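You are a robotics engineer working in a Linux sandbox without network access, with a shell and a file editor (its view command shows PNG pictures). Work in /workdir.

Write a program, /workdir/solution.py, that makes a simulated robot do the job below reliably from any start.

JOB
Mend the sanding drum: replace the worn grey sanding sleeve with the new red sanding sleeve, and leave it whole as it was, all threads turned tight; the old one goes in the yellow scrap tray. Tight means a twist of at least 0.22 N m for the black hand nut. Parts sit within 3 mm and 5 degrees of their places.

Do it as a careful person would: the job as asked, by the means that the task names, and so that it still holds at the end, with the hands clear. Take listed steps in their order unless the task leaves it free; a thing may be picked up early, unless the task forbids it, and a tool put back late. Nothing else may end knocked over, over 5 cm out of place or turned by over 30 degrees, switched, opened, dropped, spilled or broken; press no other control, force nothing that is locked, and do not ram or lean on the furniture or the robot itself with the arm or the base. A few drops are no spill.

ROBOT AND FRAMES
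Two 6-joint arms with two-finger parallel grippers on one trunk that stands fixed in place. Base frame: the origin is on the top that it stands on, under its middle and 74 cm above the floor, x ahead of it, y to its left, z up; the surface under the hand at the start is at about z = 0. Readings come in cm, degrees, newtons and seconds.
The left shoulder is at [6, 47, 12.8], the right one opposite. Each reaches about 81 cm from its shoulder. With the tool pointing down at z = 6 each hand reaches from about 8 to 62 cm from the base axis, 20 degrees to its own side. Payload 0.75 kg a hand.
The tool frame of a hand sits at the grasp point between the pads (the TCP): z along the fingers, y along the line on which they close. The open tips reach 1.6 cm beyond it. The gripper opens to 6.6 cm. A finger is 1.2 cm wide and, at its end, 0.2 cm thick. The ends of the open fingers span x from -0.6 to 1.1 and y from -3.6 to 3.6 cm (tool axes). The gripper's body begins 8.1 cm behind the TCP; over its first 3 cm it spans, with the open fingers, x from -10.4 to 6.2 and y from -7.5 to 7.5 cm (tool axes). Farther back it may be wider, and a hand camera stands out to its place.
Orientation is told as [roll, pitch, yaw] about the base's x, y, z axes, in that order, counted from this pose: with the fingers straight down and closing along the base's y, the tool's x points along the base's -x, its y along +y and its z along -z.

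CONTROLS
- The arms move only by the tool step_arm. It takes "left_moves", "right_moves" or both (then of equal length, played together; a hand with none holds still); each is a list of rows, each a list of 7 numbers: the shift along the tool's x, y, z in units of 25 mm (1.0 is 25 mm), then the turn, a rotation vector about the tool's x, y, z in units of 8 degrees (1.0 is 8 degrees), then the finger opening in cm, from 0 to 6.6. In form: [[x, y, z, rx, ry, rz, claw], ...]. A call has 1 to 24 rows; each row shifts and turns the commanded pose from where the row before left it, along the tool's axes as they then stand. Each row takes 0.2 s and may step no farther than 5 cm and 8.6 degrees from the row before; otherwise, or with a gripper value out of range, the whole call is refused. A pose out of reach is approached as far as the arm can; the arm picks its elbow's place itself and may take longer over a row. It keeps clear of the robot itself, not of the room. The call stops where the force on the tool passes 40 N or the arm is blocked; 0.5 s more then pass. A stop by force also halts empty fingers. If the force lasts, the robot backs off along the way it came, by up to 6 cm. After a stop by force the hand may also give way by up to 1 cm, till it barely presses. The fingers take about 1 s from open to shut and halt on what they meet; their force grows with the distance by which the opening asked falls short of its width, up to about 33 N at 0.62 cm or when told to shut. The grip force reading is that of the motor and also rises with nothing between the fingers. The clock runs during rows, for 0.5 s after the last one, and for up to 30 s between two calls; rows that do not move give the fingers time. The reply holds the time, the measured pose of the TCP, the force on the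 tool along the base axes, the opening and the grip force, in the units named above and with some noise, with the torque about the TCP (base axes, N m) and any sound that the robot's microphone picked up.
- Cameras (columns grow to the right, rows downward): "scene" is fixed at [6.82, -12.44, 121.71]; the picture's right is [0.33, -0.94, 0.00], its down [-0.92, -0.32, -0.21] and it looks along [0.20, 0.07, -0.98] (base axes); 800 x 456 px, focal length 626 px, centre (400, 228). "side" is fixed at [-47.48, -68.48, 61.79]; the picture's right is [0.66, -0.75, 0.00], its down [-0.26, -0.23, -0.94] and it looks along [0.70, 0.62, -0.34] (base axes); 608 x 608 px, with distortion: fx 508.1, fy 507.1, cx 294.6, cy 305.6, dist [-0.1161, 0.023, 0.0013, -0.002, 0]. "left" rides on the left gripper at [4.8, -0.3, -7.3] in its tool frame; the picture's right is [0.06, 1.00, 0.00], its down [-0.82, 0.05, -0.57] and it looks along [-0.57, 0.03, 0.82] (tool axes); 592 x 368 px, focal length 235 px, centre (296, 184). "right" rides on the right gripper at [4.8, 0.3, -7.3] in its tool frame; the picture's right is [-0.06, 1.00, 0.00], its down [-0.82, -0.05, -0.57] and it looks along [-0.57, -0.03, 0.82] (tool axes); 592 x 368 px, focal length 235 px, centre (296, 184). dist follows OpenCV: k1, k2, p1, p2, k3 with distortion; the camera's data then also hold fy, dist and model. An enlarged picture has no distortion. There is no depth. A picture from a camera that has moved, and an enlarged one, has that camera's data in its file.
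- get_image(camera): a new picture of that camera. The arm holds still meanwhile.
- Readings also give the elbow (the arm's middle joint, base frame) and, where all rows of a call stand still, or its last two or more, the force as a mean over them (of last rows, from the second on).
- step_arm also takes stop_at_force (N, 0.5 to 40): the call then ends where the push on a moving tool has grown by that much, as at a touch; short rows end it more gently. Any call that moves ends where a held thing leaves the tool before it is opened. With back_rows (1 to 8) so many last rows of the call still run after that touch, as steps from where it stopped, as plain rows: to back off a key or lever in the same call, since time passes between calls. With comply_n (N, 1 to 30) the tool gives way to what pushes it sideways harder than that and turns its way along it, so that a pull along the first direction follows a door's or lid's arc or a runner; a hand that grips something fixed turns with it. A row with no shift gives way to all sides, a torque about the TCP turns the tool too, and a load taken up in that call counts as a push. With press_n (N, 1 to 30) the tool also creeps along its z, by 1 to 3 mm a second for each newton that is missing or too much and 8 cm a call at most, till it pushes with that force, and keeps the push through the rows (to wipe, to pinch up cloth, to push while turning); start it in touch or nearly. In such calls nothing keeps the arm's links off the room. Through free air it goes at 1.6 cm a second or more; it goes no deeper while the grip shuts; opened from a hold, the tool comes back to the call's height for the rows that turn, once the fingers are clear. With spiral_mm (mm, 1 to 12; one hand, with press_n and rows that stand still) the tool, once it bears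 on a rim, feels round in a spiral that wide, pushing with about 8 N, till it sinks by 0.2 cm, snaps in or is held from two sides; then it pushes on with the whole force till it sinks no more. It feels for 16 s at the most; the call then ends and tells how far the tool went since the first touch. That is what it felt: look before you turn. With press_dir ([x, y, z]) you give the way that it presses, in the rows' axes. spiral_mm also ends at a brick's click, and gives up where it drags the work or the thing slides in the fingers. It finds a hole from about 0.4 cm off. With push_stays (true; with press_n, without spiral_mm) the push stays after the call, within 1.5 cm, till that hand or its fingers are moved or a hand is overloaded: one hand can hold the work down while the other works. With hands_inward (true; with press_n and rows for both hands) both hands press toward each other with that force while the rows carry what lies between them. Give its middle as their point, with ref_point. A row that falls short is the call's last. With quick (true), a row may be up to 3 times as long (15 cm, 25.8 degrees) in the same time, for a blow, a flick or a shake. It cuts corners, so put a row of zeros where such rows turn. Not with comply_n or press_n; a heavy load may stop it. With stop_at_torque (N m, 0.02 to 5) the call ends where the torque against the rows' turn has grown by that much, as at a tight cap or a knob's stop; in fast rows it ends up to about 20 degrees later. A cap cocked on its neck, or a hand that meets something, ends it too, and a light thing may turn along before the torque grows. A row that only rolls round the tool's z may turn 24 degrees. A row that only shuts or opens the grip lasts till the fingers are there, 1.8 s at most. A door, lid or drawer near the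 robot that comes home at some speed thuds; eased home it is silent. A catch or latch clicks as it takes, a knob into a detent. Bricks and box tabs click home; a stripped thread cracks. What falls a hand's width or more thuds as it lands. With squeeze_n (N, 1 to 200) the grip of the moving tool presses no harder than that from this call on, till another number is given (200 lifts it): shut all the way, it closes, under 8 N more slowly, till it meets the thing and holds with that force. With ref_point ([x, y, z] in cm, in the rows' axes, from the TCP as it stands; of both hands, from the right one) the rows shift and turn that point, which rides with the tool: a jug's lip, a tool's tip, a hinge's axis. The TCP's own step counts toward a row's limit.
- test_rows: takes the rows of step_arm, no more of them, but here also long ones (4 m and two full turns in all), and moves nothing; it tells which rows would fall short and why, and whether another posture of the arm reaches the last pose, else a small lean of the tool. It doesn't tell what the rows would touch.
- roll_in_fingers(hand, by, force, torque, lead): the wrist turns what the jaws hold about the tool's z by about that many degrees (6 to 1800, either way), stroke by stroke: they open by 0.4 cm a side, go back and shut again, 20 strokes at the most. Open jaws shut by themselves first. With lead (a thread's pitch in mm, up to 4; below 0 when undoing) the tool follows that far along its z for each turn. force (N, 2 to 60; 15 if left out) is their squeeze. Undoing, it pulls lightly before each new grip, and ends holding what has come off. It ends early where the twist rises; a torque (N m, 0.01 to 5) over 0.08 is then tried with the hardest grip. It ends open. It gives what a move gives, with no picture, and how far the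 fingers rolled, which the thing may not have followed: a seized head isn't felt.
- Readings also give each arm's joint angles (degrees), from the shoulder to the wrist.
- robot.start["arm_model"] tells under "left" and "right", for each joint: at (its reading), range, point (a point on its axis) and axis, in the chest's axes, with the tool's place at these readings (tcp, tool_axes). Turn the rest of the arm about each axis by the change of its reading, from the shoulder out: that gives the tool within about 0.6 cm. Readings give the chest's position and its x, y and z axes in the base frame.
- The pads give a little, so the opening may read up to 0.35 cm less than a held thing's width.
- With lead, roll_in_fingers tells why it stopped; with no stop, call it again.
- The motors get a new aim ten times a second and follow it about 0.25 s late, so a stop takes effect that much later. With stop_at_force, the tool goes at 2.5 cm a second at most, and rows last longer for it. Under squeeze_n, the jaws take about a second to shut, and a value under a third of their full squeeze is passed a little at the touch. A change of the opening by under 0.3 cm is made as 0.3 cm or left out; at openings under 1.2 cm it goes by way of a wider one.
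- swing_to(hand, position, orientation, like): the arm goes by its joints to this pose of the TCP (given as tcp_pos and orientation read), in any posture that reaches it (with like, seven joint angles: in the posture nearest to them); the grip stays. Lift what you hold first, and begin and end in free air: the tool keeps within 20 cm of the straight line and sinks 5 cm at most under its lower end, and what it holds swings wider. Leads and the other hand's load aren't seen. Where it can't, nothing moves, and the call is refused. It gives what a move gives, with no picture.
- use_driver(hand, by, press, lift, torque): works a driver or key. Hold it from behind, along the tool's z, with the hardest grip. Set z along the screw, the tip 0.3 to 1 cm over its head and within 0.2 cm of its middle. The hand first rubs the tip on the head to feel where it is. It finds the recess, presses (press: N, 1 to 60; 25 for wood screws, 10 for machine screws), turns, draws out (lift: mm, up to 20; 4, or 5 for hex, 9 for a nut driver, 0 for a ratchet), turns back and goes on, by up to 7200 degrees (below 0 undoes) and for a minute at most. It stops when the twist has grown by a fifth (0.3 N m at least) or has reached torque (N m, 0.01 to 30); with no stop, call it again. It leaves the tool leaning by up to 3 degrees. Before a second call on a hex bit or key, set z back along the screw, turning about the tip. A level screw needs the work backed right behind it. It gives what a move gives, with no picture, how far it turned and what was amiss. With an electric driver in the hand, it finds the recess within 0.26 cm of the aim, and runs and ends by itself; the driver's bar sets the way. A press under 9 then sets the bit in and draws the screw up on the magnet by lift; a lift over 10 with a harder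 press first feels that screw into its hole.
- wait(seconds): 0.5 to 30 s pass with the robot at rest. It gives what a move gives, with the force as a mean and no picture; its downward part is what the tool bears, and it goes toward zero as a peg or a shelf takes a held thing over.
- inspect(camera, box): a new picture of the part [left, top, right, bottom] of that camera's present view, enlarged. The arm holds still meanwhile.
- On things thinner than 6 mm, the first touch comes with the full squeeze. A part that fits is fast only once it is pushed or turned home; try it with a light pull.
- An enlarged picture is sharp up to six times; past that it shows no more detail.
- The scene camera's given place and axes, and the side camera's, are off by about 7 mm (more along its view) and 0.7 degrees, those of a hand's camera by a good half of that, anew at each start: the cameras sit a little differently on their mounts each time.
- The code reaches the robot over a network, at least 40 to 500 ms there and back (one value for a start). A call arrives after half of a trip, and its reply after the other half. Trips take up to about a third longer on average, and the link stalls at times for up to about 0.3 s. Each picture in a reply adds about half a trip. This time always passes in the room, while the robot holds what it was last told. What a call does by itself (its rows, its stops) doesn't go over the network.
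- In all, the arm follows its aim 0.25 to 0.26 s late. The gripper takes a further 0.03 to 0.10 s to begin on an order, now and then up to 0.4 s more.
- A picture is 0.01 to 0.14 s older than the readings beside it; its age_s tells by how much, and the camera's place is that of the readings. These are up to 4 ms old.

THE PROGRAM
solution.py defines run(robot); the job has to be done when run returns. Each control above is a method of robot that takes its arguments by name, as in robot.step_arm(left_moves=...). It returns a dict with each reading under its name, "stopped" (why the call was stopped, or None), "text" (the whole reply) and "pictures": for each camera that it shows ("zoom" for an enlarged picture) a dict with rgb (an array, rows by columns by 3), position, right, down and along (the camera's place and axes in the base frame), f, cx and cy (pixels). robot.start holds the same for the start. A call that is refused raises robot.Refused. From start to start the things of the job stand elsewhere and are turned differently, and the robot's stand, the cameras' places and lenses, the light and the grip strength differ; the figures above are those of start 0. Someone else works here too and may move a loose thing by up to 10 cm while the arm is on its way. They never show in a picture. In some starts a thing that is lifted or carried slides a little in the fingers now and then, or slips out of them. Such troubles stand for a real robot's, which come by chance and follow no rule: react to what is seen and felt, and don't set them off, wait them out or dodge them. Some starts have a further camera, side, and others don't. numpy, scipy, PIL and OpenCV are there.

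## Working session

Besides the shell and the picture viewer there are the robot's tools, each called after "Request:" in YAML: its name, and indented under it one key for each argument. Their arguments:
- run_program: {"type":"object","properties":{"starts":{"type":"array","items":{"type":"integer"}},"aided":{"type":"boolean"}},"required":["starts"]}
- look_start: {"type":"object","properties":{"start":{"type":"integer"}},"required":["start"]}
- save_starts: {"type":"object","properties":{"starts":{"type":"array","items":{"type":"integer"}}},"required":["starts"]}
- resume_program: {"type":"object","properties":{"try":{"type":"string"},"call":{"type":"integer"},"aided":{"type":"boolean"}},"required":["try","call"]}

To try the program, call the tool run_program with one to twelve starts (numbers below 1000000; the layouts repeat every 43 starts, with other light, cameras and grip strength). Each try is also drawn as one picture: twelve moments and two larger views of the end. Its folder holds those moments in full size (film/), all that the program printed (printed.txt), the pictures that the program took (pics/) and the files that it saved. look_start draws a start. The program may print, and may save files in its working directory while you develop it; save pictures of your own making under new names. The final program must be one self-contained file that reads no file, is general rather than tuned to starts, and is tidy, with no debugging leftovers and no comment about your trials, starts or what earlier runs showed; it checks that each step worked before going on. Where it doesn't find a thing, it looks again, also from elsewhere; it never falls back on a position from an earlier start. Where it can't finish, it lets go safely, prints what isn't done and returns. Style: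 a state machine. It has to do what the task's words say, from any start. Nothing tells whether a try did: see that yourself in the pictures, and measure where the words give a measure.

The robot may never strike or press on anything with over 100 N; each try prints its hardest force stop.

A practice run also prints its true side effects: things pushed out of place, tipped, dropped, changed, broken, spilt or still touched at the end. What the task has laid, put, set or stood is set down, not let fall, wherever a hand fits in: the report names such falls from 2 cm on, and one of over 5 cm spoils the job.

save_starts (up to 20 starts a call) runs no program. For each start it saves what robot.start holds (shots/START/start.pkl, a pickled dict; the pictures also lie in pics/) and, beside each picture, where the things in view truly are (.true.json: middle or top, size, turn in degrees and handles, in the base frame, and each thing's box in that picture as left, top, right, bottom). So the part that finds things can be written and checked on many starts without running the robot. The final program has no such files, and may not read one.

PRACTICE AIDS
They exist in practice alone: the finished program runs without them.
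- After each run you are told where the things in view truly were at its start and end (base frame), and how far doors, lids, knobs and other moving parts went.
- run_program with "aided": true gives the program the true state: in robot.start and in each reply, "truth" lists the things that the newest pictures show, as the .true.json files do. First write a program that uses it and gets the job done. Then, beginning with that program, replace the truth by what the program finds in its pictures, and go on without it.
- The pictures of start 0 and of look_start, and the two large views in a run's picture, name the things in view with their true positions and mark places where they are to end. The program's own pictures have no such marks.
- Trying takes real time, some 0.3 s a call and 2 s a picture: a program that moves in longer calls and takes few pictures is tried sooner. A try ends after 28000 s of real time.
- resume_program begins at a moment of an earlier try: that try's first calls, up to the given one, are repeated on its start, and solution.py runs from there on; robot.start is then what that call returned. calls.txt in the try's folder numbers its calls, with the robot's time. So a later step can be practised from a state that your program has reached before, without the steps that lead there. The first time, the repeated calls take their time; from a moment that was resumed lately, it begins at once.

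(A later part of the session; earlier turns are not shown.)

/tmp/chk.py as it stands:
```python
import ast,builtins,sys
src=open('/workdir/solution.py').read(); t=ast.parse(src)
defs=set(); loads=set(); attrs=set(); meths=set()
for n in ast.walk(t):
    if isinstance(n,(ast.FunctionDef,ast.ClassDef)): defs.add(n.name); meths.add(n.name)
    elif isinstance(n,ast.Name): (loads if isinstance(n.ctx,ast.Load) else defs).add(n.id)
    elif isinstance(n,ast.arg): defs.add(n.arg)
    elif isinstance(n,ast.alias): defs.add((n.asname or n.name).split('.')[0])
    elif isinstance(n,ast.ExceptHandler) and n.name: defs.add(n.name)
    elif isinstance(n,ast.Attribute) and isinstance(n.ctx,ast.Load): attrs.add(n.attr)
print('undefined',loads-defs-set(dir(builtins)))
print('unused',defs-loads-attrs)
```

Request:
run_program:
  starts: [335,336,337,338,339,340,341,342,343,344,345,346]

```text
start 335: the program ran to its end; ended at 1169 s after 608 calls; force stops 0; side effects: none; picture: runs/061_start335/film.png
truly, at the start (base frame, cm): new red sanding sleeve middle [38.6, 11.2, 3.8], turned -87.0 degrees; aluminium drum flange middle [30.8, 14.7, 12.7], turned -90.0 degrees; black hand nut middle [30.8, 14.7, 15.0], turned -90.0 degrees; worn grey sanding sleeve middle [30.8, 14.7, 8.4], turned -90.0 degrees; yellow scrap tray top [18.2, 31.6, 0.4], turned -55.0 degrees; leaflet middle [54.2, -44.8, 13.3], turned -90.0 degrees; leaflet middle [53.8, 22.1, 13.3], turned -88.0 degrees; yellow scrap tray middle [18.2, 31.6, 1.8], turned -55.0 degrees; cork backing block middle [21.8, -21.8, 1.5], turned -90.0 degrees; turned cherry bowl middle [34.8, -16.3, 2.8], turned -90.0 degrees
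truly, at the end (base frame, cm): new red sanding sleeve middle [30.9, 14.8, 8.3], turned 50.0 degrees; aluminium drum flange middle [30.8, 14.6, 12.7], turned 118.0 degrees; black hand nut middle [30.8, 14.7, 14.9], turned -5.0 degrees; worn grey sanding sleeve middle [19.7, 30.1, 4.2], turned -97.0 degrees; yellow scrap tray top [18.2, 31.6, 0.4], turned -55.0 degrees; yellow scrap tray middle [18.2, 31.6, 1.8], turned -55.0 degrees; leaflet middle [54.2, -44.8, 13.3], turned -90.0 degrees; leaflet middle [53.8, 22.1, 13.3], turned -88.0 degrees; cork backing block middle [21.8, -21.8, 1.5], turned -90.0 degrees; turned cherry bowl middle [34.8, -16.3, 2.8], turned -90.0 degrees
The nut stands fast against 0.61 N m.
The drum has its new sleeve, the nut is tight and the old sleeve is in the tray.

start 336: the program ran to its end; ended at 1115 s after 667 calls; force stops 0; side effects: none; picture: runs/061_start336/film.png
truly, at the start (base frame, cm): new red sanding sleeve middle [32.8, 0.8, 3.8], turned 137.0 degrees; aluminium drum flange middle [30.8, 14.7, 12.7], turned -90.0 degrees; black hand nut middle [30.8, 14.7, 15.0], turned -90.0 degrees; worn grey sanding sleeve middle [30.8, 14.7, 8.4], turned -90.0 degrees; yellow scrap tray top [28.6, 35.6, 0.4], turned -112.0 degrees; yellow scrap tray middle [28.6, 35.6, 1.8], turned -112.0 degrees; leaflet middle [54.2, -44.8, 13.3], turned -90.0 degrees; leaflet middle [51.6, 19.7, 13.3], turned -87.0 degrees; cork backing block middle [21.8, -21.8, 1.5], turned -90.0 degrees; turned cherry bowl middle [34.8, -16.3, 2.8], turned -90.0 degrees
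truly, at the end (base frame, cm): new red sanding sleeve middle [30.8, 14.8, 8.3], turned 141.0 degrees; aluminium drum flange middle [30.8, 14.8, 12.7], turned -97.0 degrees; black hand nut middle [30.8, 14.7, 14.9], turned 3.0 degrees; worn grey sanding sleeve middle [28.6, 35.7, 4.2], turned -70.0 degrees; yellow scrap tray top [28.6, 35.6, 0.4], turned -112.0 degrees; yellow scrap tray middle [28.6, 35.6, 1.8], turned -112.0 degrees; leaflet middle [54.2, -44.8, 13.3], turned -90.0 degrees; leaflet middle [51.6, 19.7, 13.3], turned -87.0 degrees; cork backing block middle [21.8, -21.8, 1.5], turned -90.0 degrees; turned cherry bowl middle [34.8, -16.3, 2.8], turned -90.0 degrees
The nut stands fast against 0.51 N m.
The drum has its new sleeve, the nut is tight and the old sleeve is in the tray.

start 337: the program ran to its end; ended at 943 s after 610 calls; force stops 0; side effects: none; picture: runs/061_start337/film.png
truly, at the start (base frame, cm): new red sanding sleeve middle [14.4, 0.6, 3.8], turned 111.0 degrees; aluminium drum flange middle [30.8, 14.7, 12.7], turned -90.0 degrees; black hand nut middle [30.8, 14.7, 15.0], turned -90.0 degrees; worn grey sanding sleeve middle [30.8, 14.7, 8.4], turned -90.0 degrees; yellow scrap tray top [34.3, 34.6, 0.4], turned -74.0 degrees; leaflet middle [54.2, -44.8, 13.3], turned -90.0 degrees; yellow scrap tray middle [34.3, 34.6, 1.8], turned -74.0 degrees; cork backing block middle [21.8, -21.8, 1.5], turned -90.0 degrees; turned cherry bowl middle [34.8, -16.3, 2.8], turned -90.0 degrees; leaflet middle [55.0, 18.0, 13.3], turned -91.0 degrees
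truly, at the end (base frame, cm): new red sanding sleeve middle [30.7, 14.8, 8.3], turned -166.0 degrees; aluminium drum flange middle [30.8, 14.8, 12.7], turned -98.0 degrees; black hand nut middle [30.8, 14.7, 14.9], turned -1.0 degrees; worn grey sanding sleeve middle [34.2, 34.8, 4.2], turned -61.0 degrees; yellow scrap tray top [34.3, 34.6, 0.4], turned -74.0 degrees; yellow scrap tray middle [34.3, 34.6, 1.8], turned -74.0 degrees; leaflet middle [54.2, -44.8, 13.3], turned -90.0 degrees; leaflet middle [55.0, 18.0, 13.3], turned -91.0 degrees; cork backing block middle [21.8, -21.8, 1.5], turned -90.0 degrees; turned cherry bowl middle [34.8, -16.3, 2.8], turned -90.0 degrees
The nut stands fast against 0.88 N m.
The drum has its new sleeve, the nut is tight and the old sleeve is in the tray.

start 338: the program ran to its end; ended at 1044 s after 605 calls; force stops 0; side effects: none; picture: runs/061_start338/film.png
truly, at the start (base frame, cm): new red sanding sleeve middle [32.1, 2.9, 3.8], turned -28.0 degrees; aluminium drum flange middle [30.8, 14.7, 12.7], turned -90.0 degrees; black hand nut middle [30.8, 14.7, 15.0], turned -90.0 degrees; worn grey sanding sleeve middle [30.8, 14.7, 8.4], turned -90.0 degrees; yellow scrap tray top [14.3, 28.0, 0.4], turned -83.0 degrees; leaflet middle [50.5, 32.7, 13.3], turned -80.0 degrees; yellow scrap tray middle [14.3, 28.0, 1.8], turned -83.0 degrees; leaflet middle [54.2, -44.8, 13.3], turned -90.0 degrees; cork backing block middle [21.8, -21.8, 1.5], turned -90.0 degrees; turned cherry bowl middle [34.8, -16.3, 2.8], turned -90.0 degrees
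truly, at the end (base frame, cm): new red sanding sleeve middle [30.8, 14.7, 8.3], turned -26.0 degrees; aluminium drum flange middle [30.8, 14.7, 12.7], turned -98.0 degrees; black hand nut middle [30.8, 14.7, 14.9], turned 8.0 degrees; worn grey sanding sleeve middle [15.3, 26.0, 4.2], turned -109.0 degrees; yellow scrap tray middle [14.3, 28.0, 1.8], turned -83.0 degrees; leaflet middle [54.2, -44.8, 13.3], turned -90.0 degrees; cork backing block middle [21.8, -21.8, 1.5], turned -90.0 degrees; leaflet middle [50.5, 32.7, 13.3], turned -80.0 degrees; turned cherry bowl middle [34.8, -16.3, 2.8], turned -90.0 degrees
The nut stands fast against 0.64 N m.
The drum has its new sleeve, the nut is tight and the old sleeve is in the tray.

start 339: the program ran to its end; ended at 940 s after 583 calls; force stops 0; side effects: none; picture: runs/061_start339/film.png
truly, at the start (base frame, cm): new red sanding sleeve middle [35.0, 2.0, 3.8], turned -152.0 degrees; aluminium drum flange middle [30.8, 14.7, 12.7], turned -90.0 degrees; black hand nut middle [30.8, 14.7, 15.0], turned -90.0 degrees; worn grey sanding sleeve middle [30.8, 14.7, 8.4], turned -90.0 degrees; yellow scrap tray top [21.6, 30.5, 0.4], turned -69.0 degrees; yellow scrap tray middle [21.6, 30.5, 1.8], turned -69.0 degrees; leaflet middle [54.2, -44.8, 13.3], turned -90.0 degrees; leaflet middle [53.0, 22.1, 13.3], turned -92.0 degrees; cork backing block middle [21.8, -21.8, 1.5], turned -90.0 degrees; turned cherry bowl middle [34.8, -16.3, 2.8], turned -90.0 degrees
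truly, at the end (base frame, cm): new red sanding sleeve middle [30.9, 14.7, 8.3], turned -159.0 degrees; aluminium drum flange middle [30.8, 14.6, 12.7], turned -100.0 degrees; black hand nut middle [30.8, 14.7, 14.9], turned -9.0 degrees; worn grey sanding sleeve middle [22.6, 29.4, 4.2], turned -92.0 degrees; yellow scrap tray top [21.6, 30.5, 0.4], turned -69.0 degrees; yellow scrap tray middle [21.6, 30.5, 1.8], turned -69.0 degrees; leaflet middle [54.2, -44.8, 13.3], turned -90.0 degrees; leaflet middle [53.0, 22.1, 13.3], turned -92.0 degrees; cork backing block middle [21.8, -21.8, 1.5], turned -90.0 degrees; turned cherry bowl middle [34.8, -16.3, 2.8], turned -90.0 degrees
The nut stands fast against 0.55 N m.
The drum has its new sleeve, the nut is tight and the old sleeve is in the tray.

start 340: the program ran to its end; ended at 1163 s after 612 calls; force stops 0; side effects: none; picture: runs/061_start340/film.png
truly, at the start (base frame, cm): new red sanding sleeve middle [33.6, 6.6, 3.8], turned 46.0 degrees; aluminium drum flange middle [40.8, 19.7, 12.7], turned -90.0 degrees; black hand nut middle [40.8, 19.7, 15.0], turned -90.0 degrees; worn grey sanding sleeve middle [40.8, 19.7, 8.4], turned -90.0 degrees; yellow scrap tray top [26.8, 35.8, 0.4], turned -126.0 degrees; yellow scrap tray middle [26.8, 35.8, 1.8], turned -126.0 degrees; leaflet middle [59.8, 29.1, 13.3], turned -82.0 degrees; leaflet middle [64.2, -39.8, 13.3], turned -90.0 degrees; cork backing block middle [31.8, -16.8, 1.5], turned -90.0 degrees
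truly, at the end (base frame, cm): new red sanding sleeve middle [40.8, 19.7, 8.3], turned 58.0 degrees; aluminium drum flange middle [40.8, 19.7, 12.7], turned -105.0 degrees; black hand nut middle [40.8, 19.7, 14.9], turned 4.0 degrees; worn grey sanding sleeve middle [27.0, 35.9, 4.2], turned -79.0 degrees; yellow scrap tray top [26.8, 35.8, 0.4], turned -126.0 degrees; yellow scrap tray middle [26.8, 35.8, 1.8], turned -126.0 degrees; leaflet middle [59.8, 29.1, 13.3], turned -82.0 degrees; leaflet middle [64.2, -39.8, 13.3], turned -90.0 degrees; cork backing block middle [31.8, -16.8, 1.5], turned -90.0 degrees
The nut stands fast against 0.49 N m.
The drum has its new sleeve, the nut is tight and the old sleeve is in the tray.

start 341: the program ran to its end; ended at 937 s after 589 calls; force stops 0; side effects: none; picture: runs/061_start341/film.png
truly, at the start (base frame, cm): new red sanding sleeve middle [9.7, 15.3, 3.8], turned -62.0 degrees; aluminium drum flange middle [30.8, 14.7, 12.7], turned -90.0 degrees; black hand nut middle [30.8, 14.7, 15.0], turned -90.0 degrees; worn grey sanding sleeve middle [30.8, 14.7, 8.4], turned -90.0 degrees; yellow scrap tray top [19.7, 29.2, 0.4], turned -86.0 degrees; yellow scrap tray middle [19.7, 29.2, 1.8], turned -86.0 degrees; leaflet middle [54.2, -44.8, 13.3], turned -90.0 degrees; leaflet middle [50.0, 22.7, 13.3], turned -92.0 degrees; cork backing block middle [21.8, -21.8, 1.5], turned -90.0 degrees; turned cherry bowl middle [34.8, -16.3, 2.8], turned -90.0 degrees
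truly, at the end (base frame, cm): new red sanding sleeve middle [30.9, 14.7, 8.3], turned -39.0 degrees; aluminium drum flange middle [30.7, 14.7, 12.7], turned -5.0 degrees; black hand nut middle [30.8, 14.7, 14.9], turned 5.0 degrees; worn grey sanding sleeve middle [20.4, 28.2, 4.2], turned -89.0 degrees; yellow scrap tray top [19.7, 29.2, 0.4], turned -86.0 degrees; yellow scrap tray middle [19.7, 29.2, 1.8], turned -86.0 degrees; leaflet middle [54.2, -44.8, 13.3], turned -90.0 degrees; leaflet middle [50.0, 22.7, 13.3], turned -92.0 degrees; cork backing block middle [21.8, -21.8, 1.5], turned -90.0 degrees; turned cherry bowl middle [34.8, -16.3, 2.8], turned -90.0 degrees
park_flange: the arm stopped: stopped in row 2 (left hand): the held thing left the tool; the commanded pose is now the measured one
The nut stands fast against 0.54 N m.
The drum has its new sleeve, the nut is tight and the old sleeve is in the tray.

start 342: the program ran to its end; ended at 991 s after 623 calls; force stops 0; side effects: none; picture: runs/061_start342/film.png
truly, at the start (base frame, cm): new red sanding sleeve middle [23.9, 19.0, 3.8], turned 80.0 degrees; aluminium drum flange middle [30.8, 14.7, 12.7], turned -90.0 degrees; black hand nut middle [30.8, 14.7, 15.0], turned -90.0 degrees; worn grey sanding sleeve middle [30.8, 14.7, 8.4], turned -90.0 degrees; yellow scrap tray top [22.7, 33.7, 0.4], turned -65.0 degrees; leaflet middle [54.2, -44.8, 13.3], turned -90.0 degrees; leaflet middle [50.9, 24.5, 13.3], turned -86.0 degrees; yellow scrap tray middle [22.7, 33.7, 1.8], turned -65.0 degrees; cork backing block middle [21.8, -21.8, 1.5], turned -90.0 degrees; turned cherry bowl middle [34.8, -16.3, 2.8], turned -90.0 degrees
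truly, at the end (base frame, cm): new red sanding sleeve middle [30.9, 14.7, 8.3], turned 46.0 degrees; aluminium drum flange middle [30.8, 14.6, 12.7], turned -64.0 degrees; black hand nut middle [30.8, 14.7, 14.9], turned 17.0 degrees; worn grey sanding sleeve middle [24.3, 32.5, 4.2], turned -77.0 degrees; yellow scrap tray top [22.7, 33.7, 0.4], turned -65.0 degrees; yellow scrap tray middle [22.7, 33.7, 1.8], turned -65.0 degrees; leaflet middle [54.2, -44.8, 13.3], turned -90.0 degrees; leaflet middle [50.9, 24.5, 13.3], turned -86.0 degrees; cork backing block middle [21.8, -21.8, 1.5], turned -90.0 degrees; turned cherry bowl middle [34.8, -16.3, 2.8], turned -90.0 degrees
fit_flange: the arm stopped: stopped in row 7 (left hand): the held thing left the tool; the commanded pose is now the measured one
The nut stands fast against 0.41 N m.
The drum has its new sleeve, the nut is tight and the old sleeve is in the tray.

start 343: the program ran to its end; ended at 971 s after 628 calls; force stops 0; side effects: none; picture: runs/061_start343/film.png
truly, at the start (base frame, cm): new red sanding sleeve middle [28.1, 0.5, 3.8], turned 148.0 degrees; aluminium drum flange middle [35.8, 14.7, 12.7], turned -90.0 degrees; black hand nut middle [35.8, 14.7, 15.0], turned -90.0 degrees; worn grey sanding sleeve middle [35.8, 14.7, 8.4], turned -90.0 degrees; yellow scrap tray top [24.9, 33.3, 0.4], turned -120.0 degrees; yellow scrap tray middle [24.9, 33.3, 1.8], turned -120.0 degrees; leaflet middle [59.2, -44.8, 13.3], turned -90.0 degrees; cork backing block middle [26.8, -21.8, 1.5], turned -90.0 degrees; turned cherry bowl middle [39.8, -16.3, 2.8], turned -90.0 degrees; leaflet middle [55.2, 15.1, 13.3], turned -83.0 degrees
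truly, at the end (base frame, cm): new red sanding sleeve middle [35.9, 14.7, 8.3], turned 167.0 degrees; aluminium drum flange middle [35.8, 14.7, 12.7], turned -95.0 degrees; black hand nut middle [35.8, 14.7, 14.9], turned 7.0 degrees; worn grey sanding sleeve middle [25.2, 33.1, 4.2], turned -79.0 degrees; yellow scrap tray top [24.9, 33.3, 0.4], turned -120.0 degrees; yellow scrap tray middle [24.9, 33.3, 1.8], turned -120.0 degrees; leaflet middle [59.2, -44.8, 13.3], turned -90.0 degrees; leaflet middle [55.2, 15.1, 13.3], turned -83.0 degrees; cork backing block middle [26.8, -21.8, 1.5], turned -90.0 degrees; turned cherry bowl middle [39.8, -16.3, 2.8], turned -90.0 degrees
The nut stands fast against 0.54 N m.
The drum has its new sleeve, the nut is tight and the old sleeve is in the tray.

start 344: the program ran to its end; ended at 950 s after 621 calls; force stops 0; side effects: none; picture: runs/061_start344/film.png
truly, at the start (base frame, cm): new red sanding sleeve middle [17.5, 0.0, 3.8], turned -136.0 degrees; aluminium drum flange middle [30.8, 14.7, 12.7], turned -90.0 degrees; black hand nut middle [30.8, 14.7, 15.0], turned -90.0 degrees; worn grey sanding sleeve middle [30.8, 14.7, 8.4], turned -90.0 degrees; yellow scrap tray top [15.1, 21.4, 0.4], turned -85.0 degrees; leaflet middle [48.6, 29.0, 13.3], turned -93.0 degrees; leaflet middle [54.2, -44.8, 13.3], turned -90.0 degrees; cork backing block middle [21.8, -21.8, 1.5], turned -90.0 degrees; yellow scrap tray middle [15.1, 21.4, 1.8], turned -85.0 degrees; turned cherry bowl middle [34.8, -16.3, 2.8], turned -90.0 degrees
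truly, at the end (base frame, cm): new red sanding sleeve middle [30.8, 14.7, 8.3], turned -117.0 degrees; aluminium drum flange middle [30.7, 14.7, 12.7], turned -97.0 degrees; black hand nut middle [30.8, 14.7, 14.9], turned 8.0 degrees; worn grey sanding sleeve middle [15.2, 21.3, 4.2], turned -111.0 degrees; yellow scrap tray top [15.1, 21.4, 0.4], turned -85.0 degrees; yellow scrap tray middle [15.1, 21.4, 1.8], turned -85.0 degrees; leaflet middle [54.2, -44.8, 13.3], turned -90.0 degrees; leaflet middle [48.6, 29.0, 13.3], turned -93.0 degrees; cork backing block middle [21.8, -21.8, 1.5], turned -90.0 degrees; turned cherry bowl middle [34.8, -16.3, 2.8], turned -90.0 degrees
The nut stands fast against 0.43 N m.
The drum has its new sleeve, the nut is tight and the old sleeve is in the tray.

start 345: the program ran to its end; ended at 993 s after 643 calls; force stops 0; side effects: none; picture: runs/061_start345/film.png
truly, at the start (base frame, cm): new red sanding sleeve middle [35.7, 0.3, 3.8], turned 174.0 degrees; aluminium drum flange middle [35.8, 14.7, 12.7], turned -90.0 degrees; black hand nut middle [35.8, 14.7, 15.0], turned -90.0 degrees; worn grey sanding sleeve middle [35.8, 14.7, 8.4], turned -90.0 degrees; yellow scrap tray top [21.9, 24.4, 0.4], turned -83.0 degrees; leaflet middle [59.2, -44.8, 13.3], turned -90.0 degrees; yellow scrap tray middle [21.9, 24.4, 1.8], turned -83.0 degrees; leaflet middle [57.2, 18.1, 13.3], turned -90.0 degrees; cork backing block middle [26.8, -21.8, 1.5], turned -90.0 degrees; turned cherry bowl middle [39.8, -16.3, 2.8], turned -90.0 degrees
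truly, at the end (base frame, cm): new red sanding sleeve middle [35.9, 14.6, 8.3], turned 177.0 degrees; aluminium drum flange middle [35.7, 14.7, 12.7], turned -95.0 degrees; black hand nut middle [35.8, 14.7, 14.9], turned 22.0 degrees; worn grey sanding sleeve middle [21.9, 24.4, 4.2], turned -98.0 degrees; yellow scrap tray top [21.9, 24.4, 0.4], turned -83.0 degrees; yellow scrap tray middle [21.9, 24.4, 1.8], turned -83.0 degrees; leaflet middle [59.2, -44.8, 13.3], turned -90.0 degrees; cork backing block middle [26.8, -21.8, 1.5], turned -90.0 degrees; leaflet middle [57.2, 18.1, 13.3], turned -90.0 degrees; turned cherry bowl middle [39.8, -16.3, 2.8], turned -90.0 degrees
The nut stands fast against 0.77 N m.
The drum has its new sleeve, the nut is tight and the old sleeve is in the tray.

start 346: the program ran to its end; ended at 1105 s after 620 calls; force stops 0; side effects: none; picture: runs/061_start346/film.png
truly, at the start (base frame, cm): new red sanding sleeve middle [27.8, -4.9, 3.8], turned 175.0 degrees; aluminium drum flange middle [30.8, 14.7, 12.7], turned -90.0 degrees; black hand nut middle [30.8, 14.7, 15.0], turned -90.0 degrees; worn grey sanding sleeve middle [30.8, 14.7, 8.4], turned -90.0 degrees; yellow scrap tray top [17.3, 22.3, 0.4], turned -88.0 degrees; leaflet middle [50.5, 25.3, 13.3], turned -93.0 degrees; yellow scrap tray middle [17.3, 22.3, 1.8], turned -88.0 degrees; leaflet middle [54.2, -44.8, 13.3], turned -90.0 degrees; cork backing block middle [21.8, -21.8, 1.5], turned -90.0 degrees; turned cherry bowl middle [34.8, -16.3, 2.8], turned -90.0 degrees
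truly, at the end (base frame, cm): new red sanding sleeve middle [30.9, 14.7, 8.3], turned -172.0 degrees; aluminium drum flange middle [30.7, 14.7, 12.7], turned -100.0 degrees; black hand nut middle [30.8, 14.7, 14.9], turned -54.0 degrees; worn grey sanding sleeve middle [17.4, 22.4, 4.2], turned -103.0 degrees; yellow scrap tray top [17.3, 22.3, 0.4], turned -88.0 degrees; yellow scrap tray middle [17.3, 22.3, 1.8], turned -88.0 degrees; leaflet middle [54.2, -44.8, 13.3], turned -90.0 degrees; leaflet middle [50.5, 25.3, 13.3], turned -93.0 degrees; cork backing block middle [21.8, -21.8, 1.5], turned -90.0 degrees; turned cherry bowl middle [34.8, -16.3, 2.8], turned -90.0 degrees
The nut stands fast against 0.71 N m.
The drum has its new sleeve, the nut is tight and the old sleeve is in the tray.
```

```bash
cd /workdir; cmp solution.py final_v4.py && cmp solution.py runs/061_start346/solution.py && echo "final file = tested file"; python3 /tmp/chk.py; grep -n -i "start [0-9]\|trial\|run 0\|debug\|truth\|open(" solution.py; python3 - <<'E'
import cv2,glob,numpy as np
def pics(d): return sorted(glob.glob(d+'/pics/*.png'),key=lambda f:int(f.split('/')[-1].split('_')[0]))
tiles=[]
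for s in range(335,347):
    fs=pics(f'runs/061_start{s}')
    z=[f for f in fs if 'zoom' in f][-1]; l=[f for f in fs if 'left' in f][-1]
    a=cv2.resize(cv2.imread(z)[:,148:444] if cv2.imread(z).shape[1]==592 else cv2.imread(z),(200,240))
    b=cv2.resize(cv2.imread(l)[:260,188:404],(200,240))
    cv2.putText(a,str(s),(5,20),0,0.7,(0,255,255),2)
    tiles.append(np.hstack([a,b]))
cv2.imwrite('/tmp/end061.png',np.vstack([np.hstack(tiles[i:i+3]) for i in range(0,12,3)]))
E
```

```text
final file = tested file
undefined set()
unused {'_', '__init__'}
```

View /tmp/end061.png

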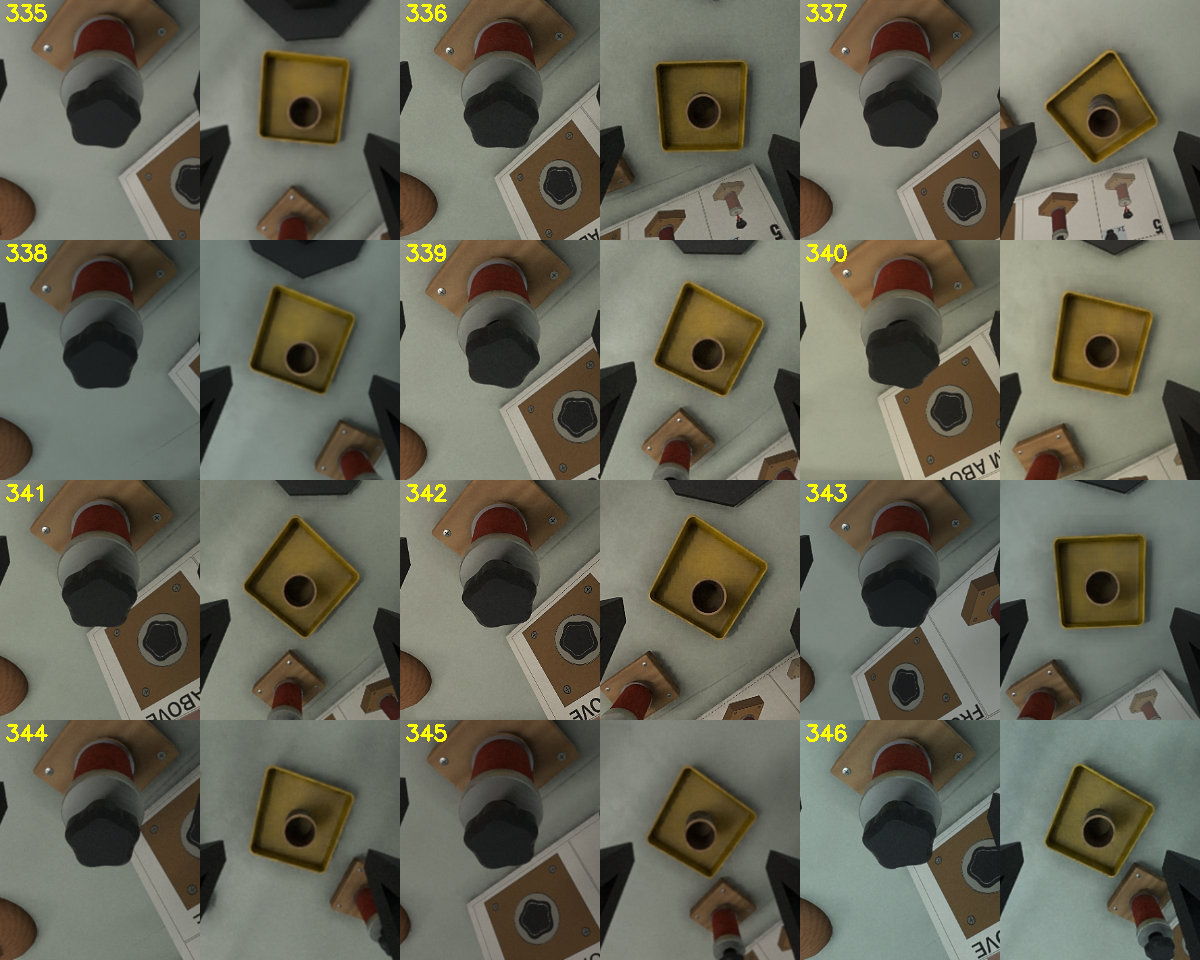

